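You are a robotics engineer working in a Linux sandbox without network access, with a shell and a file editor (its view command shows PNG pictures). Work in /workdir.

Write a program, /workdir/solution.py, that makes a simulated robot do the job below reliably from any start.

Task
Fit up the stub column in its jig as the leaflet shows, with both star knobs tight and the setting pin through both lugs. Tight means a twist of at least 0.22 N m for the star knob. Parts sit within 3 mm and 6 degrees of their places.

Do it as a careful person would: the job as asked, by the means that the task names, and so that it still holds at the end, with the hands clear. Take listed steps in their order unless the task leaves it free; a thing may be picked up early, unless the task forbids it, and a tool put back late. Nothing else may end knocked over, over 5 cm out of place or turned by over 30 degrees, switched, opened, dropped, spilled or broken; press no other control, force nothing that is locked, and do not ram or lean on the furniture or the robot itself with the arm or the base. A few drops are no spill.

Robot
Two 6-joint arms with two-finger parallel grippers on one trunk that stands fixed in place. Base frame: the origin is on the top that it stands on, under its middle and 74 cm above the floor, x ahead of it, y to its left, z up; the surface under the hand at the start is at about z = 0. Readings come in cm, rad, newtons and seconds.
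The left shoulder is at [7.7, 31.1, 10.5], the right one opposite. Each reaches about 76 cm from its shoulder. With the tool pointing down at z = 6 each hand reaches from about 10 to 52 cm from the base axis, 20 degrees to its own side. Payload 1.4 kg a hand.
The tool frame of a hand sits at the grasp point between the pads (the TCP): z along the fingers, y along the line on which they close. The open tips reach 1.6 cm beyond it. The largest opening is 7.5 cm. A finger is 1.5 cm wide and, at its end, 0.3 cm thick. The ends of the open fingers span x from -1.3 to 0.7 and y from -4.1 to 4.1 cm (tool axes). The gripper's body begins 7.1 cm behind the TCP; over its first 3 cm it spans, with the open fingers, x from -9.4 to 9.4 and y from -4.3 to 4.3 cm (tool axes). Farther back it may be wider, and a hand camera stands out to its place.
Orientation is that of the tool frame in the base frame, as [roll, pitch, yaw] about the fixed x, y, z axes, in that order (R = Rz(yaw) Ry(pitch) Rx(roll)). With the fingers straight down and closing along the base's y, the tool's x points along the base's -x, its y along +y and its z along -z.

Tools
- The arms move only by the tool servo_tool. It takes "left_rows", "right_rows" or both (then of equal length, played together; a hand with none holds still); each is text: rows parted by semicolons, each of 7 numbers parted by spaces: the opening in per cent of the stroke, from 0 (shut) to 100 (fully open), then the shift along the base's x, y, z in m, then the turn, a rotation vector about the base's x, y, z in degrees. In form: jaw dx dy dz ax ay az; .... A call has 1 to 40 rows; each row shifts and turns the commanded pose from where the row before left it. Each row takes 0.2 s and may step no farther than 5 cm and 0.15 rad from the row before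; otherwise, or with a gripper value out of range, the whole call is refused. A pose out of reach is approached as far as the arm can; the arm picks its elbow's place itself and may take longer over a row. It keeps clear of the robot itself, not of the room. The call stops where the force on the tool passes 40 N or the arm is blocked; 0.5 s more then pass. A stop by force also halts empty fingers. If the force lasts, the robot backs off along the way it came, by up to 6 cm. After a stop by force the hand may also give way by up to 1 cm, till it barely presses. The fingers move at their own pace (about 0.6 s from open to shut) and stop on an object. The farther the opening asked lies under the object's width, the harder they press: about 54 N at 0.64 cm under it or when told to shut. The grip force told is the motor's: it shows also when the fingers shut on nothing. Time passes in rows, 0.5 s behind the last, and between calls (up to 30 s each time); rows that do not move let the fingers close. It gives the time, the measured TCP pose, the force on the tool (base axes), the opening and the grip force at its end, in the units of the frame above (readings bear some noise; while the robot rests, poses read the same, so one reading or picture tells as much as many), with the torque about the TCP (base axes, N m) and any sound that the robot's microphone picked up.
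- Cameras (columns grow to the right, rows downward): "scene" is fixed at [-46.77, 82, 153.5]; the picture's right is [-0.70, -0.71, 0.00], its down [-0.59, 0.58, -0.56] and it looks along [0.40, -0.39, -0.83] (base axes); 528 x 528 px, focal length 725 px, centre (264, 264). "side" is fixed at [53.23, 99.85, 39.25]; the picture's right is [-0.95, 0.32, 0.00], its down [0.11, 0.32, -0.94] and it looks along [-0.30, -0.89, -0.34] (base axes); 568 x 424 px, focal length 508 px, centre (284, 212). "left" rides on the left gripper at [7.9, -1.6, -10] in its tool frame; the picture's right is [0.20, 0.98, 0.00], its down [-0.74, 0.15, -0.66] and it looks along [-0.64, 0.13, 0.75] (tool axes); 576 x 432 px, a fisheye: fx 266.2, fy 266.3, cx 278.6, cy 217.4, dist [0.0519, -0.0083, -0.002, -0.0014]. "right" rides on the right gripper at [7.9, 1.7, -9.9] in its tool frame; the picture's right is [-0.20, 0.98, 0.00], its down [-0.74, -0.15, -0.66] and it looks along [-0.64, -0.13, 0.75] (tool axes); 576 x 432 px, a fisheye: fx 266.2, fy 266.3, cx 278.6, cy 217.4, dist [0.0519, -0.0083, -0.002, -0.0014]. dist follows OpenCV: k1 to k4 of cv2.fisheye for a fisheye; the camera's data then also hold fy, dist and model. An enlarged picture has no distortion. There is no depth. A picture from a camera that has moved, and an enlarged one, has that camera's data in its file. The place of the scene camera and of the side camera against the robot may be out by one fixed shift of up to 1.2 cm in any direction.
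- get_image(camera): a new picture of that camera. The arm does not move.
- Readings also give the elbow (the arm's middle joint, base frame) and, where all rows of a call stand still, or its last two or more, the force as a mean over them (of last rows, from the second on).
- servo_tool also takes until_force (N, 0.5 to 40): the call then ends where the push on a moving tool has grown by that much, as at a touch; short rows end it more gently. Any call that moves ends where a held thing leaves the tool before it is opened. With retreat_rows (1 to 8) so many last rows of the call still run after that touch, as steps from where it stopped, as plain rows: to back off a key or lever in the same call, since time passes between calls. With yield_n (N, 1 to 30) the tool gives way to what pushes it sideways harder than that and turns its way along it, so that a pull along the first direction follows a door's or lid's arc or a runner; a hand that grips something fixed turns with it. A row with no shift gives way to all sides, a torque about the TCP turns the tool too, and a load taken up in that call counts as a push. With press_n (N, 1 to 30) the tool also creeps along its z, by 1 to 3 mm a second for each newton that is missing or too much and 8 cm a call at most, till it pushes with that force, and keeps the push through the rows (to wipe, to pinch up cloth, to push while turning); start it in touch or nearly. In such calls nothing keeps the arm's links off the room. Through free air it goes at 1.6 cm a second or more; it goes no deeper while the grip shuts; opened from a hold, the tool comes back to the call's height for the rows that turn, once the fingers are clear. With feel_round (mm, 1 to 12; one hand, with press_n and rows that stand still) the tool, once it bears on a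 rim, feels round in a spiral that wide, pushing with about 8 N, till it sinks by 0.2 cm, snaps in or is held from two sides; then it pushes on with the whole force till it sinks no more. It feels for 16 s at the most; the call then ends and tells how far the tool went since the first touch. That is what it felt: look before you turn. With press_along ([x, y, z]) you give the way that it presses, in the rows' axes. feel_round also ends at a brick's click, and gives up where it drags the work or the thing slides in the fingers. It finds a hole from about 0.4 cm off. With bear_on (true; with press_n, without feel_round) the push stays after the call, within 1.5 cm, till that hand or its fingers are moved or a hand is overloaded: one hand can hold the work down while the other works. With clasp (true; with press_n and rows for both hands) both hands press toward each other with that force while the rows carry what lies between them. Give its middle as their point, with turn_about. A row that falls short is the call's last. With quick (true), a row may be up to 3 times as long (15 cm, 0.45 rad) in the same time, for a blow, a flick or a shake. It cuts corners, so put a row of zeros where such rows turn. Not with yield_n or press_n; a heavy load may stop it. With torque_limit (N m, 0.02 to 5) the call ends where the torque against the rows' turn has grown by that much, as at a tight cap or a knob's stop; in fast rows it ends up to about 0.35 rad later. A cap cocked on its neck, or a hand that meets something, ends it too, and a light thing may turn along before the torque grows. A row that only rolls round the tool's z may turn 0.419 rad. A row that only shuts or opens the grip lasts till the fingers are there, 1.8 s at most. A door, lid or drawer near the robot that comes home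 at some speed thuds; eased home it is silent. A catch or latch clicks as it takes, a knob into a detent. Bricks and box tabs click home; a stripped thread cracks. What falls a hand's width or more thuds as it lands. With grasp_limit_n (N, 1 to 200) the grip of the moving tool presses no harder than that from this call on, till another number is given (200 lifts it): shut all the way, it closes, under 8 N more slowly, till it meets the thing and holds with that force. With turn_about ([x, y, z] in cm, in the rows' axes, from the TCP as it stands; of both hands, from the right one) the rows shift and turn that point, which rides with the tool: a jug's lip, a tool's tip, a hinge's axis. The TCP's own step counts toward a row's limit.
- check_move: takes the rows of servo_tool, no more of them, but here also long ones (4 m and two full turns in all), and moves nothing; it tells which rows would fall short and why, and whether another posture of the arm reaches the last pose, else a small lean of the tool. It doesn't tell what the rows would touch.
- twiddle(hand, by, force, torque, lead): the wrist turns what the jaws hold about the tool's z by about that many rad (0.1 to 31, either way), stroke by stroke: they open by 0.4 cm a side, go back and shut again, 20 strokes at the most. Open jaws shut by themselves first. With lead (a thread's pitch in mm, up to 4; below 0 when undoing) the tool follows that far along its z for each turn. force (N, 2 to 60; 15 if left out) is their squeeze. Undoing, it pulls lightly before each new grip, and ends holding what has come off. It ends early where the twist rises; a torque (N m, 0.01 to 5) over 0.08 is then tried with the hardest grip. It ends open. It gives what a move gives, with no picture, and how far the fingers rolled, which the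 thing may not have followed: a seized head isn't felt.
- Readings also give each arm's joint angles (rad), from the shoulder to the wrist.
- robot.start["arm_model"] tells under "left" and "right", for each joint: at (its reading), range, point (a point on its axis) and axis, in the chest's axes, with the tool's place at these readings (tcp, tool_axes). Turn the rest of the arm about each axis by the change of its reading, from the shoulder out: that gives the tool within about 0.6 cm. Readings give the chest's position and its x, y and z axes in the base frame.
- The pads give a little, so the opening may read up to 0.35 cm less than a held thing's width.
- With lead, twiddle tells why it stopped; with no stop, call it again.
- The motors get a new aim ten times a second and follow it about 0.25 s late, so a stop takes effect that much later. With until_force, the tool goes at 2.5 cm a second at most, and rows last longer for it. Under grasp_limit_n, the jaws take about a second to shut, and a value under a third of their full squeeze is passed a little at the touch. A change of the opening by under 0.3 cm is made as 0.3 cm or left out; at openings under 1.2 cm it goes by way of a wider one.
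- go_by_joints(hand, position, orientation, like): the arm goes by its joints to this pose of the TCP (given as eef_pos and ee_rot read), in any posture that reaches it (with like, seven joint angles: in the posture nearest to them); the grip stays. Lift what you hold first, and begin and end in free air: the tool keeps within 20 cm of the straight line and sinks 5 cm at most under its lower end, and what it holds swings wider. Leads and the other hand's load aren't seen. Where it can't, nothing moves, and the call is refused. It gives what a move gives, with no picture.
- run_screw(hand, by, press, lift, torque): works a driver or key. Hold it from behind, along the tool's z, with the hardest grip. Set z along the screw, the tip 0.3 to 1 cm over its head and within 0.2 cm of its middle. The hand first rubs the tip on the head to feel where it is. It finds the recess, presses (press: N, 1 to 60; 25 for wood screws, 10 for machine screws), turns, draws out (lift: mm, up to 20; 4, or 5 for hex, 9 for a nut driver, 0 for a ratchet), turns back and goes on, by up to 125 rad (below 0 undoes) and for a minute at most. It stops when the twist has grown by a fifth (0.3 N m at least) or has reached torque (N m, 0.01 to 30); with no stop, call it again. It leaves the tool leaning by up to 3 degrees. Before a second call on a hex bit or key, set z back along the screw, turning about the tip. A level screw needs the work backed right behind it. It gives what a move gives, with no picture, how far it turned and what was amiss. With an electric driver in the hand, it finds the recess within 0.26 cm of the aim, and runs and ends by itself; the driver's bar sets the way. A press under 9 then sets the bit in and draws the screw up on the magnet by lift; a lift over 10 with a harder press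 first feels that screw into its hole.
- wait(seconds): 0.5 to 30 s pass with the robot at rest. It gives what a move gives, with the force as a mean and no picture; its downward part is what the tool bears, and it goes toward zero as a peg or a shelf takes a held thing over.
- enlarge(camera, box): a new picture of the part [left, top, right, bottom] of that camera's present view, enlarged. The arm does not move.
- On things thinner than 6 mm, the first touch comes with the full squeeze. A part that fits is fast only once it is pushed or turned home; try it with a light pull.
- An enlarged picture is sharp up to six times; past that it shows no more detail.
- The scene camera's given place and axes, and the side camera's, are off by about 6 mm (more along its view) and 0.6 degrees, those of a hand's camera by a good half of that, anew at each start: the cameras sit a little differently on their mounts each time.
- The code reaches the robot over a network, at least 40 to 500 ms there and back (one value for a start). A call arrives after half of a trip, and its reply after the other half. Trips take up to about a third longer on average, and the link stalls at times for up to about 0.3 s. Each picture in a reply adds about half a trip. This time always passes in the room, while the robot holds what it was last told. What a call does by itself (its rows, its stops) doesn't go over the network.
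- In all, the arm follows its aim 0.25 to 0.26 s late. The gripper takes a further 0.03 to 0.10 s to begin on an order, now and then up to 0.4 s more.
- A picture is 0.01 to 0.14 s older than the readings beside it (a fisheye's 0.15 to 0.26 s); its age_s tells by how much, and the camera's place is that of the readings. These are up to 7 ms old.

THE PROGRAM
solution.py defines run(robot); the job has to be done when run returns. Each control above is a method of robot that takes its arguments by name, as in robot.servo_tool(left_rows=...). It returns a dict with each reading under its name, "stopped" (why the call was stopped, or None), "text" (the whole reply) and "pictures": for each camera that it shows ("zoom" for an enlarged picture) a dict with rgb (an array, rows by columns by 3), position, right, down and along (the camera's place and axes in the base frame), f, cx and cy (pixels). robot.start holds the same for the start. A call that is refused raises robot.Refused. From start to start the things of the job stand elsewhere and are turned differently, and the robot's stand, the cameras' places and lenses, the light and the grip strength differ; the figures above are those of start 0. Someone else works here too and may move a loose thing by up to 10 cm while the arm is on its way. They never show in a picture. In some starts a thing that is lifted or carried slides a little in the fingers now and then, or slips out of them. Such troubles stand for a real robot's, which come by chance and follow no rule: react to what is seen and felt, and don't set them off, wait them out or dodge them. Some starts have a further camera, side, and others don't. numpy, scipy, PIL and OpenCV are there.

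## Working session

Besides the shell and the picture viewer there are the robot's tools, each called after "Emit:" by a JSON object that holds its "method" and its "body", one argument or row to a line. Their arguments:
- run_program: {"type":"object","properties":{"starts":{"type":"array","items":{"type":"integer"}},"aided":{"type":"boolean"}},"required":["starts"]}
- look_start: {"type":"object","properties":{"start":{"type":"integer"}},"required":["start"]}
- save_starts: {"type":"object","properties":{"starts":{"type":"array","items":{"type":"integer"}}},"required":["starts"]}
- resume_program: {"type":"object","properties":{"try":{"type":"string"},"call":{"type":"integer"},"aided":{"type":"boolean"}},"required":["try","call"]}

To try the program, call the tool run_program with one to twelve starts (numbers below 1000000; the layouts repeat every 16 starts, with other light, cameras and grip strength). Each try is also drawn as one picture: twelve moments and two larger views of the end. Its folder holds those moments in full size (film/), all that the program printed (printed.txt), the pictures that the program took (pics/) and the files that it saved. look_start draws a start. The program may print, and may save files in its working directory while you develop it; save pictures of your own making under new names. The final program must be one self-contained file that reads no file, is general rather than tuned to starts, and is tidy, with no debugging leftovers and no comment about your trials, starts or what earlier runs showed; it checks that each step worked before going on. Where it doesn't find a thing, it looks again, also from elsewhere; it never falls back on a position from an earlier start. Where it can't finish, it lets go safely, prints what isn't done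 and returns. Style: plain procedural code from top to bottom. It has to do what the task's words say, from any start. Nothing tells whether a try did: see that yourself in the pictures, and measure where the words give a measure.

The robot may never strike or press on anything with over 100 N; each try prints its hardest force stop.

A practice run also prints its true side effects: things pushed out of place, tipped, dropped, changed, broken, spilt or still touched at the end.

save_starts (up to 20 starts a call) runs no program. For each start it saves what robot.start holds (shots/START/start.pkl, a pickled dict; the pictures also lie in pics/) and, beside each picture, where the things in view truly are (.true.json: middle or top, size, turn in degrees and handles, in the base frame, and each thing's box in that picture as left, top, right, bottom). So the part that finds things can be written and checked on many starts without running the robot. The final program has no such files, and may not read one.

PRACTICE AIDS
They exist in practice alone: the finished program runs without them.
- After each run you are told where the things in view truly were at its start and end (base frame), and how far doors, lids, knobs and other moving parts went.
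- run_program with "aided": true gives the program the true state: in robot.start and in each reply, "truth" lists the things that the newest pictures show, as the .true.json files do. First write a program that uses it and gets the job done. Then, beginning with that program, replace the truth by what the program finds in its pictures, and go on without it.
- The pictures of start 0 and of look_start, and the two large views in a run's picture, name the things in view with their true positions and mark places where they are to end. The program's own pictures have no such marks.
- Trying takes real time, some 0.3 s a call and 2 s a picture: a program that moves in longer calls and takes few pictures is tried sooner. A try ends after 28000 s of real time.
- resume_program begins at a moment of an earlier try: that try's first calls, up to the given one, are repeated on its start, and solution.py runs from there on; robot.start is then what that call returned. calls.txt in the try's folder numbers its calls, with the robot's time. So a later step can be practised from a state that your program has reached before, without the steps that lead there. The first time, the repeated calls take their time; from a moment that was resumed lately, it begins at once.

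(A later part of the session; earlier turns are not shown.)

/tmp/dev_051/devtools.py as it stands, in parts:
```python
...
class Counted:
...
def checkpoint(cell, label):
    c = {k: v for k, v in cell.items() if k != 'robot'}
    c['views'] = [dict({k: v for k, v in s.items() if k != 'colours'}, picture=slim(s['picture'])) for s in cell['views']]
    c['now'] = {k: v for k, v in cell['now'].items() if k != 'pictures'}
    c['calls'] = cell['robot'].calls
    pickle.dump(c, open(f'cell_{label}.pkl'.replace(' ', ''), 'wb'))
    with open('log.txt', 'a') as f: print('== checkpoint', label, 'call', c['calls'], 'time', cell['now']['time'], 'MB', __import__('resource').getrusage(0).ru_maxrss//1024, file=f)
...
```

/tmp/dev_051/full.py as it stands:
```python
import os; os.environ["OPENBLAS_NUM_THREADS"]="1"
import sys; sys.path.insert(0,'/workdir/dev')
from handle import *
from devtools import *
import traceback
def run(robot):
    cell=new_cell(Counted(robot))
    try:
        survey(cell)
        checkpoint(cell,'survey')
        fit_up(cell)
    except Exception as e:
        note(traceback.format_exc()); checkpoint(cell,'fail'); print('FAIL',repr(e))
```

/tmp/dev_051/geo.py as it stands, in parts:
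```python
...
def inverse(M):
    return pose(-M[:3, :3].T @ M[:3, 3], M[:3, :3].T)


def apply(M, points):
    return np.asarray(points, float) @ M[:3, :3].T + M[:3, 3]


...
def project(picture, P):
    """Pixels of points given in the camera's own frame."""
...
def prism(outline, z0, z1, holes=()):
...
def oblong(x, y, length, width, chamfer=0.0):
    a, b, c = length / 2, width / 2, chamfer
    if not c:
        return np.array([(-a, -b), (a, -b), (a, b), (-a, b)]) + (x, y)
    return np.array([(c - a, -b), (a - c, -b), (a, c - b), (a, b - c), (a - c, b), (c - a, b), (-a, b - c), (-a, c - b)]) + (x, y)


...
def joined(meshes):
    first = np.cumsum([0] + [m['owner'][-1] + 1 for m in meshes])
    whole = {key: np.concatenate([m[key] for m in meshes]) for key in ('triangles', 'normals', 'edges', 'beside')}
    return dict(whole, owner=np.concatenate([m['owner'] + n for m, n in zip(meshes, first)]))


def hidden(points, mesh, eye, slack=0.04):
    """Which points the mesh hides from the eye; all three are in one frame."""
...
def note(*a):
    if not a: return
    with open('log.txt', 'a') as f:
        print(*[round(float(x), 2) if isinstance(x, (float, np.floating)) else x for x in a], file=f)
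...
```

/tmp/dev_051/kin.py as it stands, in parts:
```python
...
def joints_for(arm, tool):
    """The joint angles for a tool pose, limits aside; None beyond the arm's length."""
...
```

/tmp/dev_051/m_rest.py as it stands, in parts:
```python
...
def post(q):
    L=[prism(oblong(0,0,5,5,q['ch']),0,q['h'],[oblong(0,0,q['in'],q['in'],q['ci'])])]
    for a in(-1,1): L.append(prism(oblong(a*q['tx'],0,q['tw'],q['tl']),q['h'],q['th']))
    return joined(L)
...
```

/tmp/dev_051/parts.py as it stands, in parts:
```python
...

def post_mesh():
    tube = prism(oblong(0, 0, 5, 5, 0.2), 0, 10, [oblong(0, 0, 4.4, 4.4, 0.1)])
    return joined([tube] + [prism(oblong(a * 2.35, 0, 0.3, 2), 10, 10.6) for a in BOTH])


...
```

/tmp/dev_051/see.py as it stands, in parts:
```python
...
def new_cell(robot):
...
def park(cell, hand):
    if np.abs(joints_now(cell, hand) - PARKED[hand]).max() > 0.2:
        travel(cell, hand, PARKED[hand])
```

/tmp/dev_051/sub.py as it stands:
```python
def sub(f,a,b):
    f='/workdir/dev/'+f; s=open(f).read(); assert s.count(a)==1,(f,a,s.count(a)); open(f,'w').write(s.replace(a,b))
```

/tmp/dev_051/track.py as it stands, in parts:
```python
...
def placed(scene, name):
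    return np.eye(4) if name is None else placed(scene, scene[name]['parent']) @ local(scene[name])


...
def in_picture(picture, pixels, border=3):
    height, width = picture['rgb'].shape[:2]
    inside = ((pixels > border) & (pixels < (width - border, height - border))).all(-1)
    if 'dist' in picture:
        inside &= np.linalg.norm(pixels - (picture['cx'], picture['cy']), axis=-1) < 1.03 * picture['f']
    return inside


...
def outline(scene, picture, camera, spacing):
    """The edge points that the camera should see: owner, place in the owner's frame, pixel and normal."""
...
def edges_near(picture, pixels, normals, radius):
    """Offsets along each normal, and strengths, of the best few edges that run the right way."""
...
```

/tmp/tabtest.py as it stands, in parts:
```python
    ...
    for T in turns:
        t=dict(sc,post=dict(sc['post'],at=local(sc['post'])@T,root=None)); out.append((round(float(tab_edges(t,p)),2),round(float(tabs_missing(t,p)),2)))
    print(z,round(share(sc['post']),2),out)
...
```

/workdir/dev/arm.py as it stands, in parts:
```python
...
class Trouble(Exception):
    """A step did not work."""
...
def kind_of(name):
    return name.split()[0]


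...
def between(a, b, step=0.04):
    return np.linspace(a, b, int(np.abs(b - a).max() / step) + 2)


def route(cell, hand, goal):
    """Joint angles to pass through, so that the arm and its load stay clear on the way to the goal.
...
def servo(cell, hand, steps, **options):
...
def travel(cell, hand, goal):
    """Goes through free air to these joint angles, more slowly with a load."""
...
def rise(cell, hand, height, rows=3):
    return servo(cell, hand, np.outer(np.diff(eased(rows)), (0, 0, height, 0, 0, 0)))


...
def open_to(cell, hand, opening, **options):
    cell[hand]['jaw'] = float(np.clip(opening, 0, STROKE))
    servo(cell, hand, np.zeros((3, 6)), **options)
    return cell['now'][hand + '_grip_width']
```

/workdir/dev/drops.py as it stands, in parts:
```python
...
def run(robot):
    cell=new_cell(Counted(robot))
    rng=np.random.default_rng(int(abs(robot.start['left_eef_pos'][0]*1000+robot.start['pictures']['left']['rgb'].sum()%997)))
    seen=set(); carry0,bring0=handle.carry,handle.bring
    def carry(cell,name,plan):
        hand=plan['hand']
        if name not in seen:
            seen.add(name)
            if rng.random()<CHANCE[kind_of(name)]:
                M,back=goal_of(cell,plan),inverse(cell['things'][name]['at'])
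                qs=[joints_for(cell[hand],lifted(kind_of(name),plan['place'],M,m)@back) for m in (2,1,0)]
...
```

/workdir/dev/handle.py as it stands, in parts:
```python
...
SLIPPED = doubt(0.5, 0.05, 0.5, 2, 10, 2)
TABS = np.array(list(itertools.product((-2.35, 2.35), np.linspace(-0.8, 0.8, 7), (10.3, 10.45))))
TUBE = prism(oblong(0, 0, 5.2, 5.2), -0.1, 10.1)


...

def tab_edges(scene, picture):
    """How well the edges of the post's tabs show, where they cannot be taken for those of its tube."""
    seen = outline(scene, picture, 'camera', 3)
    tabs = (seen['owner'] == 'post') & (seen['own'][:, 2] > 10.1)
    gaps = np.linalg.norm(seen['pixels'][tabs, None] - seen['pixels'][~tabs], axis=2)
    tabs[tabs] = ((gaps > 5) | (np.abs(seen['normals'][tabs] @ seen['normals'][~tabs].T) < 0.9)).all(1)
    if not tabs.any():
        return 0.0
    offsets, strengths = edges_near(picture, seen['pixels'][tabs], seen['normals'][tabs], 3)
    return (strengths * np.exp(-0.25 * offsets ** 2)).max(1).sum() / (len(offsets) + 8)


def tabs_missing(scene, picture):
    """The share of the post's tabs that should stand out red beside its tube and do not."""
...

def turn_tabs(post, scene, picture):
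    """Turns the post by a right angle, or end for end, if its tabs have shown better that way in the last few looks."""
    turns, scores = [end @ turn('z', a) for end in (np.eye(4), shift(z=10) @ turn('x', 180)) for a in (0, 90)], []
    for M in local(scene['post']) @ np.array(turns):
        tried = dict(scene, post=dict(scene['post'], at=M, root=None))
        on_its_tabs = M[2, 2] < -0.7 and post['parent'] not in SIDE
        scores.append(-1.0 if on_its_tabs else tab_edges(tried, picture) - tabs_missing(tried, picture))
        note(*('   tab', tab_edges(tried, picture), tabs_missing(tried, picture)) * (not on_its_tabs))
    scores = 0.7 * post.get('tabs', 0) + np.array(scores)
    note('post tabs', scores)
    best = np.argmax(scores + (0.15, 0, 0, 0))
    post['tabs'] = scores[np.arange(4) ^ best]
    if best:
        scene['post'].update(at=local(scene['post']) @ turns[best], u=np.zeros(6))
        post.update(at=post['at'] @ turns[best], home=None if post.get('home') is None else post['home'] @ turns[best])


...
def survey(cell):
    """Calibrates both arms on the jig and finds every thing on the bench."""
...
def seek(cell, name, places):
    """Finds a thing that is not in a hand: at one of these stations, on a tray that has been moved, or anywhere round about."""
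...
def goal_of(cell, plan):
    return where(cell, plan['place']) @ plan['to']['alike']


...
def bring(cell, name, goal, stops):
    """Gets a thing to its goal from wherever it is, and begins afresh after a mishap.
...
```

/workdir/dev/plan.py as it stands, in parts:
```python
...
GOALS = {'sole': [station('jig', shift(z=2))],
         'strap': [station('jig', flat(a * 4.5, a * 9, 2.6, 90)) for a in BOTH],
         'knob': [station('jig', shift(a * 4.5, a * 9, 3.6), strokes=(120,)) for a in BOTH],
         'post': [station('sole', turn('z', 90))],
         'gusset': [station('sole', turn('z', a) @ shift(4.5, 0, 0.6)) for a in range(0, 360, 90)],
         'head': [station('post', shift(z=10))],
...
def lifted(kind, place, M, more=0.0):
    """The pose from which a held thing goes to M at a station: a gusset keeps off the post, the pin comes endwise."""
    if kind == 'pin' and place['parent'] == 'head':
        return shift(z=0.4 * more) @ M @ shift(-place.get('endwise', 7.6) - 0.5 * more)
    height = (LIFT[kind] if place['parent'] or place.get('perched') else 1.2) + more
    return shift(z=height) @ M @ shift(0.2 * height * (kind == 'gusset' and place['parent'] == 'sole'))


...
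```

View /tmp/a.png

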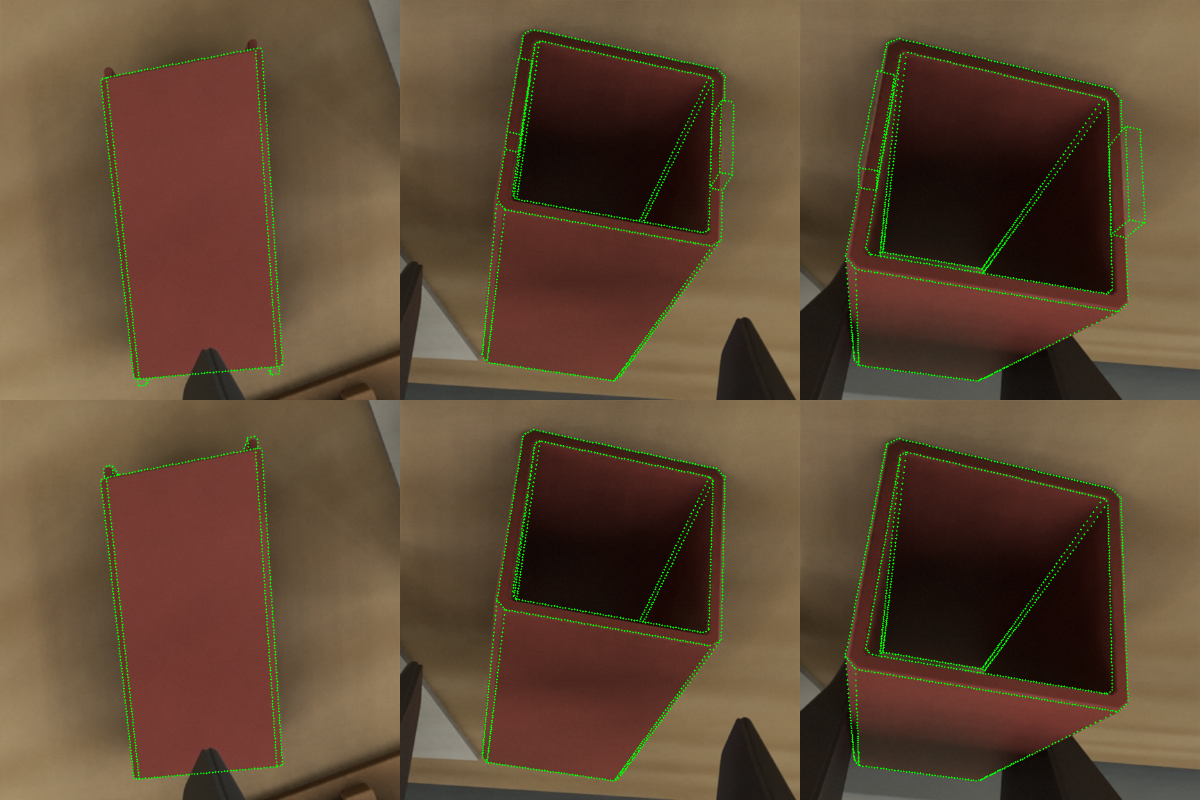

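```bash
cd /workdir/dev; python - <<'E'
from sub import sub
s=open('handle.py').read()
i,j=s.index('def tab_edges'),s.index('def turn_tabs')
new='''def tab_evidence(scene, picture):
    """How well the edges of the post's tabs show, and how much of the tabs should stand out red beside the tube and does not.
    What lies on the tube's own edges tells nothing."""
    bare = dict(scene, post=dict(scene['post'], mesh=TUBE))
    rim, seen = outline(bare, picture, 'camera', 3), outline(scene, picture, 'camera', 3)

    def gaps(pixels):
        return np.linalg.norm(pixels[:, None] - rim['pixels'], axis=2)

    tabs = (seen['owner'] == 'post') & (seen['own'][:, 2] > 10.1)
    tabs[tabs] = ((gaps(seen['pixels'][tabs]) > 5) | (np.abs(seen['normals'][tabs] @ rim['normals'].T) < 0.9)).all(1)
    offsets, strengths = edges_near(picture, seen['pixels'][tabs], seen['normals'][tabs], 3) if tabs.any() else np.zeros((2, 1, 1))
    points = apply(inverse(placed(scene, 'camera')) @ placed(scene, 'post'), TABS)
    pixels = project(picture, points)
    free = in_picture(picture, pixels) & (gaps(pixels) > 4).all(1)
    for name in [name for name in bare if bare[name]['mesh'] is not None]:
        back = inverse(placed(scene, name)) @ placed(scene, 'camera')
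        free &= ~hidden(apply(back, points * (3 if name == 'post' else 1)), bare[name]['mesh'], back[:3, 3])
    red, green, _ = np.log(cv2.GaussianBlur(picture['rgb'].astype(np.float32), (0, 0), 1) + 6).transpose(2, 0, 1)
    columns, rows = pixels[free].astype(int).T
    missing = (red - green)[rows, columns] < np.percentile(red - green, 92) - 0.27
    return (strengths * np.exp(-0.25 * offsets ** 2)).max(1).sum() / (len(offsets) + 8), missing.sum() / (free.sum() + 20)


'''
s=s[:i]+new+s[j:]
open('handle.py','w').write(s)
sub('handle.py',"""        tried = dict(scene, post=dict(scene['post'], at=M, root=None))
        on_its_tabs = M[2, 2] < -0.7 and post['parent'] not in SIDE
        scores.append(-1.0 if on_its_tabs else tab_edges(tried, picture) - tabs_missing(tried, picture))
        note(*('   tab', tab_edges(tried, picture), tabs_missing(tried, picture)) * (not on_its_tabs))
""","""        on_its_tabs = M[2, 2] < -0.7 and post['parent'] not in SIDE
        shown, missing = (0, 1) if on_its_tabs else tab_evidence(dict(scene, post=dict(scene['post'], at=M, root=None)), picture)
        scores.append(shown - missing)
        note(*('   tab', shown, missing) * (not on_its_tabs))
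""")
sub('handle.py',"""TABS = np.array(list(itertools.product((-2.35, 2.35), np.linspace(-0.8, 0.8, 7), (10.3, 10.45))))
TUBE = prism(oblong(0, 0, 5.2, 5.2), -0.1, 10.1)
""","""TABS = np.array(list(itertools.product((-2.42, -2.28, 2.28, 2.42), np.linspace(-0.85, 0.85, 7), (10.3, 10.5))))
""")
sub('parts.py',"""def post_mesh():
    tube = prism(oblong(0, 0, 5, 5, 0.2), 0, 10, [oblong(0, 0, 4.4, 4.4, 0.1)])
    return joined([tube] + [""","""TUBE = prism(oblong(0, 0, 5, 5, 0.2), 0, 10, [oblong(0, 0, 4.4, 4.4, 0.1)])


def post_mesh():
    return joined([TUBE] + [""")
E
sed -i "s/out.append((round(float(tab_edges(t,p)),2),round(float(tabs_missing(t,p)),2)))/out.append(tuple(round(float(v),2) for v in tab_evidence(t,p)))/" /tmp/tabtest.py; python /tmp/tabtest.py 2>&1 | head -10; grep -n "def joined" -A10 geo.py
```

```text
409 0.61 [(0.0, 0.17), (0.03, 0.58), (0.21, 0.03), (0.01, 0.58)]
413 0.56 [(0.03, 0.26), (0.06, 0.58), (0.0, 0.0), (0.03, 0.26)]
418 0.55 [(0.02, 0.26), (0.06, 0.58), (0.0, 0.0), (0.08, 0.0)]
429 0.67 [(0.02, 0.17), (0.01, 0.58), (0.15, 0.0), (0.01, 0.58)]
433 0.54 [(0.01, 0.26), (0.06, 0.58), (0.0, 0.0), (0.01, 0.26)]
438 0.44 [(0.03, 0.26), (0.04, 0.58), (0.0, 0.0), (0.04, 0.0)]
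444 0.5 [(0.01, 0.51), (0.05, 0.58), (0.0, 0.0), (0.0, 0.0)]
448 0.47 [(0.03, 0.51), (0.06, 0.58), (0.0, 0.0), (0.0, 0.0)]
456 0.44 [(0.0, 0.51), (0.1, 0.58), (0.0, 0.0), (0.0, 0.0)]
464 0.0 [(0.0, 0.0), (0.0, 0.0), (0.0, 0.0), (0.0, 0.0)]
162:def joined(meshes):
163-    first = np.cumsum([0] + [m['owner'][-1] + 1 for m in meshes])
164-    whole = {key: np.concatenate([m[key] for m in meshes]) for key in ('triangles', 'normals', 'edges', 'beside')}
165-    return dict(whole, owner=np.concatenate([m['owner'] + n for m, n in zip(meshes, first)]))
166-
167-
168-def hidden(points, mesh, eye, slack=0.04):
169-    """Which points the mesh hides from the eye; all three are in one frame."""
170-    corners = mesh['triangles'] - eye
171-    depth = np.einsum('ij,ij->i', corners[:, 0], mesh['normals'])
172-    front = depth < 0
```

```bash
cd /workdir; cat > dev/posts.py <<'E'
import os; os.environ["OPENBLAS_NUM_THREADS"]="1"
import sys; sys.path.insert(0,'/workdir/dev')
from handle import *
import handle
from devtools import *
import traceback
def run(robot):
    cell=new_cell(Counted(robot))
    rng=np.random.default_rng(int(abs(robot.start['left_eef_pos'][0]*1000+robot.start['pictures']['left']['rgb'].sum()%997)))
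    seen=set(); carry0=handle.carry
    def carry(cell,name,plan):
        hand=plan['hand']
        if name=='post' and name not in seen:
            seen.add(name)
            M,back=goal_of(cell,plan),inverse(cell['things'][name]['at'])
            qs=[joints_for(cell[hand],lifted(kind_of(name),plan['place'],M,m)@back) for m in (2,1,0)]
            path=route(cell,hand,next(q for q in qs if q is not None))
            dense=np.vstack([between(a,b,0.02) for a,b in zip(path,path[1:])]); f=rng.uniform(0.05,0.5)
            travel(cell,hand,dense[int(f*(len(dense)-1))])
            rise(cell,hand,3)
            servo(cell,hand,np.outer([.25]*4,(0,0,0,*np.radians(rng.choice([-1,1],2)*16),0)))
            open_to(cell,hand,7.5); open_to(cell,hand,0)
            note('DROP',name,f,placed(cell['things'],name)[:3,3],'t',cell['now']['time'])
            raise Trouble('dropped')
        carry0(cell,name,plan)
    handle.carry=carry
    try:
        survey(cell); bring(cell,'sole',GOALS['sole'][0],[]); cell['done']['sole']=('sole',0)
        seek(cell,'post',[dict(cell['things']['post'])]); checkpoint(cell,'sole')
        bring(cell,'post',GOALS['post'][0],[])
        for hand in SIDE: park(cell,hand)
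    except Exception as e:
        note(traceback.format_exc()); checkpoint(cell,'fail'); print('FAIL',repr(e))
E
cp dev/posts.py solution.py; grep -n "def servo" -A14 dev/arm.py | head -30; cat dev/full.py | tail -9
```

```text
199:def servo(cell, hand, steps, **options):
200-    jaw = 100 * cell[hand]['jaw'] / STROKE
201-    rows = [' '.join(f'{v:.5f}' for v in (jaw, *step[:3] / 100, *np.degrees(step[3:]))) for step in np.array(steps, float)]
202-    for first in range(0, len(rows), 40):
203-        try:
204-            cell['now'] = cell['robot'].servo_tool(**{hand + '_rows': ';'.join(rows[first:first + 40])}, **options)
205-        except cell['robot'].Refused as refusal:
206-            note('REFUSED', refusal)
207-            return str(refusal)
208-        if cell['now']['stopped']:
209-            note('STOP', hand, cell['now']['stopped'], cell['now'][hand + '_wrist_force'], cell['now'][hand + '_eef_pos'])
210-            break
211-    cell['things'][hand]['at'] = tool_now(cell, hand)
212-    return cell['now']['stopped']
213-
import traceback
def run(robot):
    cell=new_cell(Counted(robot))
    try:
        survey(cell)
        checkpoint(cell,'survey')
        fit_up(cell)
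    except Exception as e:
        note(traceback.format_exc()); checkpoint(cell,'fail'); print('FAIL',repr(e))
```

Emit:
{"method": "run_program", "body": {
  "starts": [459,461,450,451,454,456,457,460]
}}

```text
start 459: the program ran to its end; ended at 545 s after 298 calls; force stops 0; side effects: none; picture: runs/055_start459/film.png
truly, at the start (base frame, cm): sole plate middle [30.9, 50.3, 2.3], turned -88.0 degrees; slotted head plate middle [43.9, 50.7, 2.3], turned -88.0 degrees; square post middle [57.5, 59.2, 5.3], turned 50.0 degrees; stiffener gusset middle [13.8, -2.1, 4.7], turned -144.0 degrees; stiffener gusset middle [16.8, -6.1, 4.7], turned -144.0 degrees; stiffener gusset middle [19.7, -10.2, 4.7], turned -144.0 degrees; stiffener gusset middle [22.7, -14.2, 4.7], turned -144.0 degrees; fork lug middle [20.7, 2.9, 3.9], turned -144.0 degrees; fork lug middle [23.6, -1.2, 3.9], turned -144.0 degrees; setting pin middle [28.3, -7.6, 3.4], turned -54.0 degrees; clamp strap middle [9.3, 58.4, 0.5], turned 9.0 degrees; clamp strap middle [12.2, 49.7, 0.5], turned 79.0 degrees; star knob middle [48.3, 19.5, 1.2], turned -158.0 degrees; star knob middle [40.1, -9.2, 1.2], turned 56.0 degrees; plate rest middle [36.1, 50.4, 1.0], turned -88.0 degrees; stub column leaflet middle [63.7, 21.8, 13.3], turned -88.0 degrees
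truly, at the end (base frame, cm): sole plate middle [32.0, 25.0, 2.3], turned -180.0 degrees; slotted head plate middle [43.9, 50.7, 2.3], turned -88.0 degrees; square post middle [32.0, 25.0, 7.3], turned -90.0 degrees; stiffener gusset middle [13.8, -2.1, 4.7], turned -144.0 degrees; stiffener gusset middle [16.8, -6.1, 4.7], turned -144.0 degrees; stiffener gusset middle [19.7, -10.2, 4.7], turned -144.0 degrees; stiffener gusset middle [22.7, -14.2, 4.7], turned -144.0 degrees; fork lug middle [20.7, 2.9, 3.9], turned -144.0 degrees; fork lug middle [23.6, -1.2, 3.9], turned -144.0 degrees; setting pin middle [28.3, -7.6, 3.4], turned -54.0 degrees; clamp strap middle [9.3, 58.4, 0.5], turned 9.0 degrees; clamp strap middle [12.2, 49.7, 0.5], turned 79.0 degrees; star knob middle [48.3, 19.5, 1.2], turned -158.0 degrees; star knob middle [40.1, -9.2, 1.2], turned 56.0 degrees; plate rest middle [36.1, 50.5, 1.0], turned -88.0 degrees; stub column leaflet middle [63.7, 21.8, 13.3], turned -88.0 degrees

start 461: the program ran to its end; ended at 1778 s after 834 calls; force stops 0; side effects: none; picture: runs/055_start461/film.png
truly, at the start (base frame, cm): sole plate middle [51.1, 45.4, 2.3], turned -129.0 degrees; slotted head plate middle [61.2, 37.2, 2.3], turned -129.0 degrees; square post middle [82.3, 39.7, 5.3], turned 68.0 degrees; stiffener gusset middle [26.7, 2.9, 4.7], turned 144.0 degrees; stiffener gusset middle [23.7, -1.2, 4.7], turned 144.0 degrees; stiffener gusset middle [20.7, -5.2, 4.7], turned 144.0 degrees; stiffener gusset middle [17.8, -9.2, 4.7], turned 144.0 degrees; fork lug middle [33.5, -2.1, 3.9], turned 144.0 degrees; fork lug middle [30.5, -6.2, 3.9], turned 144.0 degrees; setting pin middle [25.8, -12.6, 3.4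], turned -126.0 degrees; clamp strap middle [68.8, 52.5, 0.5], turned 57.0 degrees; clamp strap middle [46.6, 58.2, 0.5], turned 51.0 degrees; star knob middle [34.0, -25.9, 1.2], turned 91.0 degrees; star knob middle [50.1, 1.4, 1.2], turned 117.0 degrees; plate rest middle [55.2, 42.1, 1.0], turned -129.0 degrees; gusset holder middle [25.6, -5.7, 1.6], turned -126.0 degrees
truly, at the end (base frame, cm): sole plate middle [40.3, 16.2, 2.3], turned 135.0 degrees; slotted head plate middle [61.2, 37.2, 2.3], turned -129.0 degrees; square post middle [71.6, 23.1, 2.5], turned 159.0 degrees; stiffener gusset middle [26.7, 2.9, 4.7], turned 144.0 degrees; stiffener gusset middle [23.7, -1.2, 4.7], turned 144.0 degrees; stiffener gusset middle [20.7, -5.2, 4.7], turned 144.0 degrees; stiffener gusset middle [17.8, -9.2, 4.7], turned 144.0 degrees; fork lug middle [33.5, -2.1, 3.9], turned 144.0 degrees; fork lug middle [30.5, -6.2, 3.9], turned 144.0 degrees; setting pin middle [25.8, -12.6, 3.4], turned -126.0 degrees; clamp strap middle [68.8, 52.5, 0.5], turned 57.0 degrees; clamp strap middle [46.6, 58.2, 0.5], turned 51.0 degrees; star knob middle [34.0, -25.9, 1.2], turned 91.0 degrees; star knob middle [50.1, 1.4, 1.2], turned 117.0 degrees; plate rest middle [55.2, 42.1, 1.0], turned -129.0 degrees; stub column leaflet middle [69.3, -0.8, 13.3], turned -138.0 degrees
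FAIL Trouble('no hand can take the post from where it is to its place')

start 450: the program ran to its end; ended at 689 s after 370 calls; force stops 0; side effects: none; picture: runs/055_start450/film.png
truly, at the start (base frame, cm): sole plate middle [32.9, 51.1, 2.3], turned -95.0 degrees; slotted head plate middle [45.8, 49.9, 2.3], turned -95.0 degrees; square post middle [17.6, 60.9, 5.3], turned -122.0 degrees; stiffener gusset middle [29.0, 3.5, 4.7], turned 147.0 degrees; stiffener gusset middle [26.3, -0.7, 4.7], turned 147.0 degrees; stiffener gusset middle [23.6, -4.9, 4.7], turned 147.0 degrees; stiffener gusset middle [20.9, -9.1, 4.7], turned 147.0 degrees; fork lug middle [36.1, -1.0, 3.9], turned 147.0 degrees; fork lug middle [33.4, -5.3, 3.9], turned 147.0 degrees; setting pin middle [29.1, -12.0, 3.4], turned -123.0 degrees; clamp strap middle [45.3, 77.4, 0.5], turned -50.0 degrees; clamp strap middle [8.4, 49.5, 0.5], turned 149.0 degrees; star knob middle [48.6, 16.7, 1.2], turned -28.0 degrees; star knob middle [59.4, -3.8, 1.2], turned 134.0 degrees; plate rest middle [38.1, 50.6, 1.0], turned -95.0 degrees; stub column leaflet middle [65.2, 26.3, 13.3], turned -91.0 degrees
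truly, at the end (base frame, cm): sole plate middle [32.0, 25.0, 2.3], turned 180.0 degrees; slotted head plate middle [45.8, 50.0, 2.3], turned -96.0 degrees; square post middle [32.0, 25.0, 7.3], turned -90.0 degrees; stiffener gusset middle [29.0, 3.5, 4.7], turned 147.0 degrees; stiffener gusset middle [26.3, -0.7, 4.7], turned 147.0 degrees; stiffener gusset middle [23.6, -4.9, 4.7], turned 147.0 degrees; stiffener gusset middle [20.9, -9.1, 4.7], turned 147.0 degrees; fork lug middle [36.1, -1.0, 3.9], turned 147.0 degrees; fork lug middle [33.4, -5.3, 3.9], turned 147.0 degrees; clamp strap middle [45.3, 77.4, 0.5], turned -50.0 degrees; clamp strap middle [8.4, 49.5, 0.5], turned 149.0 degrees; star knob middle [48.6, 16.7, 1.2], turned -28.0 degrees; star knob middle [59.4, -3.8, 1.2], turned 134.0 degrees; plate rest middle [38.1, 50.6, 1.0], turned -95.0 degrees; stub column leaflet middle [65.2, 26.3, 13.3], turned -91.0 degrees; gusset holder middle [28.5, -5.1, 1.6], turned -123.0 degrees

start 451: the program ran to its end; ended at 966 s after 570 calls; force stops 0; side effects: none; picture: runs/055_start451/film.png
truly, at the start (base frame, cm): sole plate middle [34.5, 53.1, 2.3], turned -90.0 degrees; slotted head plate middle [47.5, 53.1, 2.3], turned -90.0 degrees; square post middle [46.9, 72.7, 5.3], turned -36.0 degrees; stiffener gusset middle [15.4, -0.5, 4.7], turned -159.0 degrees; stiffener gusset middle [17.2, -5.2, 4.7], turned -159.0 degrees; stiffener gusset middle [19.0, -9.8, 4.7], turned -159.0 degrees; stiffener gusset middle [20.8, -14.5, 4.7], turned -159.0 degrees; fork lug middle [23.2, 2.6, 3.9], turned -159.0 degrees; fork lug middle [25.0, -2.1, 3.9], turned -159.0 degrees; setting pin middle [27.9, -9.6, 3.4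], turned -69.0 degrees; clamp strap middle [48.6, 36.0, 0.5], turned 29.0 degrees; clamp strap middle [21.4, 64.4, 0.5], turned 6.0 degrees; star knob middle [37.5, 7.1, 1.2], turned 161.0 degrees; star knob middle [50.0, 4.8, 1.2], turned 136.0 degrees; stub column leaflet middle [66.1, 28.7, 13.3], turned -91.0 degrees; plate rest middle [39.7, 53.1, 1.0], turned -90.0 degrees
truly, at the end (base frame, cm): sole plate middle [32.0, 25.0, 2.3], turned -180.0 degrees; slotted head plate middle [47.5, 53.1, 2.3], turned -90.0 degrees; square post middle [32.0, 24.9, 7.3], turned 90.0 degrees; stiffener gusset middle [15.4, -0.5, 4.7], turned -159.0 degrees; stiffener gusset middle [17.2, -5.2, 4.7], turned -159.0 degrees; stiffener gusset middle [19.0, -9.8, 4.7], turned -159.0 degrees; stiffener gusset middle [20.8, -14.5, 4.7], turned -159.0 degrees; fork lug middle [23.2, 2.6, 3.9], turned -159.0 degrees; fork lug middle [25.0, -2.1, 3.9], turned -159.0 degrees; setting pin middle [27.9, -9.6, 3.4], turned -69.0 degrees; clamp strap middle [48.6, 36.0, 0.5], turned 29.0 degrees; clamp strap middle [16.3, 63.6, 0.5], turned 7.0 degrees; star knob middle [37.5, 7.1, 1.2], turned 161.0 degrees; star knob middle [50.0, 4.8, 1.2], turned 136.0 degrees; plate rest middle [39.7, 53.1, 1.0], turned -90.0 degrees; gusset holder middle [22.0, -6.0, 1.6], turned -69.0 degrees

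start 454: the program ran to its end; ended at 621 s after 375 calls; force stops 0; side effects: none; picture: runs/055_start454/film.png
truly, at the start (base frame, cm): sole plate middle [33.7, 30.1, 2.3], turned -88.0 degrees; slotted head plate middle [46.7, 30.4, 2.3], turned -88.0 degrees; square post middle [44.0, 47.7, 5.3], turned -53.0 degrees; stiffener gusset middle [16.3, -20.2, 4.7], turned -158.0 degrees; stiffener gusset middle [18.3, -24.8, 4.7], turned -158.0 degrees; stiffener gusset middle [20.2, -29.4, 4.7], turned -158.0 degrees; stiffener gusset middle [22.1, -34.0, 4.7], turned -158.0 degrees; fork lug middle [24.2, -16.9, 3.9], turned -158.0 degrees; fork lug middle [26.1, -21.6, 3.9], turned -158.0 degrees; setting pin middle [29.1, -29.0, 3.4], turned -68.0 degrees; clamp strap middle [12.6, 15.3, 0.5], turned -102.0 degrees; clamp strap middle [35.6, 56.0, 0.5], turned 86.0 degrees; star knob middle [45.7, -15.2, 1.2], turned -12.0 degrees; star knob middle [47.2, 3.5, 1.2], turned 120.0 degrees; plate rest middle [38.9, 30.2, 1.0], turned -88.0 degrees; gusset holder middle [23.1, -25.5, 1.6], turned -68.0 degrees
truly, at the end (base frame, cm): sole plate middle [32.0, 5.0, 2.3], turned 180.0 degrees; slotted head plate middle [46.6, 30.2, 2.3], turned -87.0 degrees; square post middle [31.9, 5.0, 7.3], turned 90.0 degrees; stiffener gusset middle [16.3, -20.2, 4.7], turned -158.0 degrees; stiffener gusset middle [18.3, -24.8, 4.7], turned -158.0 degrees; stiffener gusset middle [20.2, -29.4, 4.7], turned -158.0 degrees; stiffener gusset middle [22.1, -34.0, 4.7], turned -158.0 degrees; fork lug middle [24.2, -16.9, 3.9], turned -158.0 degrees; fork lug middle [26.1, -21.6, 3.9], turned -158.0 degrees; setting pin middle [29.1,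 -29.0, 3.4], turned -68.0 degrees; clamp strap middle [12.6, 15.3, 0.5], turned -102.0 degrees; clamp strap middle [35.6, 56.0, 0.5], turned 86.0 degrees; star knob middle [45.7, -15.2, 1.2], turned -12.0 degrees; star knob middle [47.2, 3.5, 1.2], turned 120.0 degrees; gusset holder middle [23.1, -25.5, 1.6], turned -68.0 degrees; plate rest middle [38.9, 30.2, 1.0], turned -88.0 degrees

start 456: the program ran to its end; ended at 634 s after 334 calls; force stops 0; side effects: none; picture: runs/055_start456/film.png
truly, at the start (base frame, cm): sole plate middle [33.1, 40.3, 2.3], turned -93.0 degrees; slotted head plate middle [46.1, 39.6, 2.3], turned -93.0 degrees; square post middle [13.9, 47.8, 5.3], turned -38.0 degrees; stiffener gusset middle [25.3, -6.2, 4.7], turned 165.0 degrees; stiffener gusset middle [24.0, -11.0, 4.7], turned 165.0 degrees; stiffener gusset middle [22.7, -15.8, 4.7], turned 165.0 degrees; stiffener gusset middle [21.4, -20.7, 4.7], turned 165.0 degrees; fork lug middle [33.4, -8.3, 3.9], turned 165.0 degrees; fork lug middle [32.1, -13.2, 3.9], turned 165.0 degrees; setting pin middle [30.1, -20.9, 3.4], turned -105.0 degrees; clamp strap middle [22.8, 62.2, 0.5], turned -65.0 degrees; clamp strap middle [44.5, 55.7, 0.5], turned 30.0 degrees; star knob middle [47.3, 5.1, 1.2], turned -92.0 degrees; star knob middle [55.1, -23.4, 1.2], turned -156.0 degrees; plate rest middle [38.4, 40.0, 1.0], turned -93.0 degrees; gusset holder middle [27.4, -14.5, 1.6], turned -105.0 degrees
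truly, at the end (base frame, cm): sole plate middle [32.0, 15.0, 2.3], turned 180.0 degrees; slotted head plate middle [46.1, 39.5, 2.3], turned -93.0 degrees; square post middle [32.0, 15.0, 7.3], turned -90.0 degrees; stiffener gusset middle [25.3, -6.2, 4.7], turned 165.0 degrees; stiffener gusset middle [24.0, -11.0, 4.7], turned 165.0 degrees; stiffener gusset middle [22.7, -15.8, 4.7], turned 165.0 degrees; stiffener gusset middle [21.4, -20.7, 4.7], turned 165.0 degrees; fork lug middle [33.4, -8.3, 3.9], turned 165.0 degrees; fork lug middle [32.1, -13.2, 3.9], turned 165.0 degrees; setting pin middle [30.1, -20.9, 3.4], turned -105.0 degrees; clamp strap middle [22.8, 62.2, 0.5], turned -65.0 degrees; clamp strap middle [44.5, 55.7, 0.5], turned 30.0 degrees; star knob middle [47.3, 5.1, 1.2], turned -92.0 degrees; star knob middle [55.1, -23.4, 1.2], turned -156.0 degrees; plate rest middle [38.4, 40.0, 1.0], turned -93.0 degrees; gusset holder middle [27.4, -14.5, 1.6], turned -105.0 degrees

start 457: the program ran to its end; ended at 699 s after 358 calls; force stops 0; side effects: none; picture: runs/055_start457/film.png
truly, at the start (base frame, cm): sole plate middle [33.4, 41.2, 2.3], turned -82.0 degrees; slotted head plate middle [46.2, 43.1, 2.3], turned -82.0 degrees; square post middle [40.4, 64.0, 5.3], turned -56.0 degrees; stiffener gusset middle [24.9, -6.9, 4.7], turned 164.0 degrees; stiffener gusset middle [23.5, -11.7, 4.7], turned 164.0 degrees; stiffener gusset middle [22.2, -16.5, 4.7], turned 164.0 degrees; stiffener gusset middle [20.8, -21.3, 4.7], turned 164.0 degrees; fork lug middle [33.0, -9.1, 3.9], turned 164.0 degrees; fork lug middle [31.7, -14.0, 3.9], turned 164.0 degrees; setting pin middle [29.5, -21.7, 3.4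], turned -106.0 degrees; clamp strap middle [30.2, 60.3, 0.5], turned 87.0 degrees; clamp strap middle [10.6, 50.4, 0.5], turned -157.0 degrees; star knob middle [17.5, 2.8, 1.2], turned 118.0 degrees; star knob middle [51.1, -18.7, 1.2], turned -126.0 degrees; plate rest middle [38.6, 42.0, 1.0], turned -82.0 degrees; gusset holder middle [26.9, -15.2, 1.6], turned -106.0 degrees
truly, at the end (base frame, cm): sole plate middle [32.0, 15.0, 2.3], turned -180.0 degrees; slotted head plate middle [46.2, 43.1, 2.3], turned -82.0 degrees; square post middle [32.1, 15.0, 7.3], turned -90.0 degrees; stiffener gusset middle [24.9, -6.9, 4.7], turned 164.0 degrees; stiffener gusset middle [23.5, -11.7, 4.7], turned 164.0 degrees; stiffener gusset middle [22.2, -16.5, 4.7], turned 164.0 degrees; stiffener gusset middle [20.8, -21.3, 4.7], turned 164.0 degrees; fork lug middle [33.0, -9.1, 3.9], turned 164.0 degrees; fork lug middle [31.7, -14.0, 3.9], turned 164.0 degrees; setting pin middle [29.5, -21.7, 3.4], turned -106.0 degrees; clamp strap middle [30.2, 60.3, 0.5], turned 87.0 degrees; clamp strap middle [10.6, 50.4, 0.5], turned -157.0 degrees; star knob middle [17.5, 2.8, 1.2], turned 118.0 degrees; star knob middle [51.1, -18.7, 1.2], turned -126.0 degrees; plate rest middle [38.6, 42.0, 1.0], turned -82.0 degrees; gusset holder middle [26.9, -15.2, 1.6], turned -106.0 degrees

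start 460: the program ran to its end; ended at 602 s after 340 calls; force stops 0; side effects: none; picture: runs/055_start460/film.png
truly, at the start (base frame, cm): sole plate middle [31.5, 20.2, 2.3], turned -85.0 degrees; slotted head plate middle [44.5, 21.5, 2.3], turned -85.0 degrees; square post middle [38.4, 43.7, 5.3], turned -4.0 degrees; stiffener gusset middle [24.9, -23.9, 4.7], turned -180.0 degrees; stiffener gusset middle [24.9, -28.9, 4.7], turned -180.0 degrees; stiffener gusset middle [24.9, -33.9, 4.7], turned -180.0 degrees; stiffener gusset middle [25.0, -38.9, 4.7], turned -180.0 degrees; fork lug middle [33.4, -23.9, 3.9], turned -180.0 degrees; fork lug middle [33.4, -28.9, 3.9], turned -180.0 degrees; setting pin middle [33.4, -36.9, 3.4], turned -90.0 degrees; clamp strap middle [15.5, 18.7, 0.5], turned 129.0 degrees; clamp strap middle [23.0, 45.9, 0.5], turned 76.0 degrees; star knob middle [14.9, -3.4, 1.2], turned -141.0 degrees; star knob middle [42.0, -52.0, 1.2], turned 39.0 degrees; plate rest middle [36.7, 20.7, 1.0], turned -85.0 degrees; gusset holder middle [29.1, -31.4, 1.6], turned -90.0 degrees
truly, at the end (base frame, cm): sole plate middle [32.0, -5.0, 2.3], turned -90.0 degrees; slotted head plate middle [44.5, 21.5, 2.3], turned -85.0 degrees; square post middle [32.0, -4.9, 7.3], turned 90.0 degrees; stiffener gusset middle [24.9, -23.9, 4.7], turned -180.0 degrees; stiffener gusset middle [24.9, -28.9, 4.7], turned -180.0 degrees; stiffener gusset middle [24.9, -33.9, 4.7], turned -180.0 degrees; stiffener gusset middle [25.0, -38.9, 4.7], turned -180.0 degrees; fork lug middle [33.4, -23.9, 3.9], turned -180.0 degrees; fork lug middle [33.4, -28.9, 3.9], turned -180.0 degrees; setting pin middle [33.4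, -36.9, 3.4], turned -90.0 degrees; clamp strap middle [15.5, 18.7, 0.5], turned 129.0 degrees; clamp strap middle [23.0, 45.9, 0.5], turned 76.0 degrees; star knob middle [14.9, -3.4, 1.2], turned -141.0 degrees; star knob middle [42.0, -52.0, 1.2], turned 39.0 degrees; gusset holder middle [29.1, -31.4, 1.6], turned -90.0 degrees; plate rest middle [36.7, 20.7, 1.0], turned -85.0 degrees
```

```bash
cd /workdir; for s in 459 461 450 451 454 456 457 460; do echo "== $s"; grep "^DROP\|^TROUBLE\|^PICK\|^DRAG\|^FETCH\|^MEET\|^DONE\|  seat seen\|IN PLACE" runs/055_start$s/log.txt | cut -c1-110 | grep -v "sole" | head -24; done
```

```text
== 459
  seat seen [-0.03  0.03  0.02  0.12 -0.15  0.21]
PICK post left lean 45 cost 4.7 t 356.3
TROUBLE the left arm was stopped on its way stopped in row 13 (left hand): the arm was blocked; the commanded 
IN PLACE post 0.71 [ 0.07  0.15  0.    0.    0.   -0.36]
DONE post t 461.6
PICK post left lean 15 cost 2.54 t 461.6
  seat seen [ 0.01  0.03 -0.03 -0.15  0.79  0.22]
IN PLACE post 0.68 [-0.02 -0.04 -0.03 -0.06 -0.09  0.05]
DONE post t 537.4
== 461
  seat seen [ 0.   -0.01  0.04  0.2  -0.31 -0.17]
FETCH post left 80 13.31 [ 0.24 -0.32  9.5 ]
PICK post left lean 15 cost 1.33 t 650.2
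DROP post 0.31 [44.21 22.81 17.64] t 700.8
TROUBLE dropped None 
DRAG post left 42 [-3.  0.  0.] 31.26
DRAG post left 42 [-3.  0.  0.] 31.7
DRAG post left 42 [-5.2  3.   0. ] 31.87
DRAG post left 42 [-5.2  3.   0. ] 31.88
DRAG post left 42 [-5.2  3.   0. ] 31.94
DRAG post left 42 [-10.   0.   0.] 20.62
DRAG post left 42 [-5.2  3.   0. ] 32.2
DRAG post left 42 [-10.   0.   0.] 21.4
DRAG post left 42 [-10.   0.   0.] 22.62
DRAG post left 42 [-10.   0.   0.] 23.81
== 450
  seat seen [-0.01 -0.02  0.1   0.46 -0.57 -0.13]
PICK post left lean 15 cost 1.93 t 356.9
DROP post 0.05 [22.58 62.39  7.69] t 402.2
TROUBLE dropped None 
PICK post left lean -30 cost 3.31 t 454.6
MEET left 12.76 55 15 [-0.38 -0.12  2.43  0.28 -1.01  1.78] [ 0.96 -0.52  2.58 -0.13 -0.11 -1.08]
IN PLACE post 0.67 [-0.05  0.05  0.    0.    0.    0.05]
DONE post t 599.4
PICK post left lean 30 cost 1.68 t 599.4
  seat seen [-0.01 -0.    0.01 -0.65 -0.03  0.45]
IN PLACE post 0.64 [ 0.03 -0.08 -0.06 -0.02 -0.02  0.36]
DONE post t 683.1
== 451
  seat seen [-0.03 -0.03  0.04  0.31 -0.22  0.07]
PICK post left lean 45 cost 2.41 t 320.2
DROP post 0.17 [51.87 75.37 13.27] t 376.4
TROUBLE dropped None 
DRAG post left 42 [ -7.   -12.12   0.  ] 7.07
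DRAG post left 42 [ -7.   -12.12   0.  ] 6.6
DRAG post left 42 [-3.  -5.2  0. ] 4.72
DRAG post left 42 [-3.  -5.2  0. ] 4.84
PICK post left lean 60 cost 7.32 t 793.7
IN PLACE post 0.68 [ 0.39  0.03  0.    0.    0.   -0.05]
DONE post t 876.9
PICK post left lean 15 cost 2.34 t 876.9
  seat seen [ 0.05  0.03 -0.03  0.06  0.43  0.34]
IN PLACE post 0.61 [-0.03 -0.01 -0.02 -0.06 -0.04  0.22]
DONE post t 958.0
== 454
  seat seen [-0.01 -0.03  0.16 -0.03 -0.33 -0.13]
PICK post left lean 30 cost 1.79 t 338.1
DROP post 0.08 [45.67 41.83  8.33] t 378.0
TROUBLE dropped None 
PICK post left lean 42 cost 6.73 t 419.0
MEET left 7.38 63 70 [-0.45  0.15  2.07  0.34 -0.86  1.31] [ 1.27 -0.29  2.6  -0.56 -0.53  0.68]
  seat seen [-0.68  0.43  0.63  1.5   2.17 -0.04]
  seat seen [-0.04  0.03  0.03  0.94  0.8  -0.02]
IN PLACE post 0.67 [ 0.04  0.09 -0.04  0.38 -0.06  0.58]
DONE post t 611.4
== 456
  seat seen [-0.02 -0.02  0.07  0.02 -0.29 -0.04]
PICK post left lean 15 cost 1.76 t 367.8
DROP post 0.27 [30.77 41.87 12.66] t 410.0
TROUBLE dropped None 
PICK post left lean 0 cost 1.48 t 458.4
MEET left 5.63 80 30 [-0.54 -0.09  2.22  0.54 -0.77  1.59] [ 1.32 -0.69  2.63 -0.14 -0.36  0.39]
  seat seen [-0.    0.02  0.02 -0.82 -0.22  0.3 ]
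IN PLACE post 0.62 [-0.01  0.02 -0.03  0.03 -0.05  0.08]
DONE post t 622.6
== 457
  seat seen [ 0.03 -0.01  0.02 -0.13 -0.27 -0.  ]
PICK post left lean 30 cost 1.7 t 375.9
DROP post 0.44 [47.66 32.26 20.81] t 439.9
TROUBLE dropped None 
PICK post left lean 42 cost 2.16 t 493.9
MEET left 5.2 229 45 [-0.54 -0.66  2.43  0.24 -0.58 -0.1 ] [ 0.74 -0.23  2.16  0.12  0.44 -1.1 ]
  seat seen [ 0.64 -0.1   0.56 -0.51 -1.98  0.03]
  seat seen [ 0.07 -0.05  0.01  0.52  0.07 -0.07]
IN PLACE post 0.64 [-0.01 -0.03 -0.04  0.03  0.43 -0.06]
DONE post t 688.0
== 460
  seat seen [-0.03  0.01  0.03 -0.01 -0.01  0.09]
PICK post left lean 30 cost 1.82 t 370.9
DROP post 0.11 [42.23 41.18  8.94] t 412.7
TROUBLE dropped None 
PICK post left lean 15 cost 1.83 t 454.7
MEET left 4.67 399 15 [-0.76 -0.13  2.29 -0.01 -0.73 -0.63] [ 0.63 -0.45  2.23  0.55  0.2  -0.83]
  seat seen [ 0.03 -0.01  0.07 -0.2   0.56  0.19]
IN PLACE post 0.68 [ 0.01  0.01 -0.05  0.15 -0.02  0.09]
DONE post t 594.6
```

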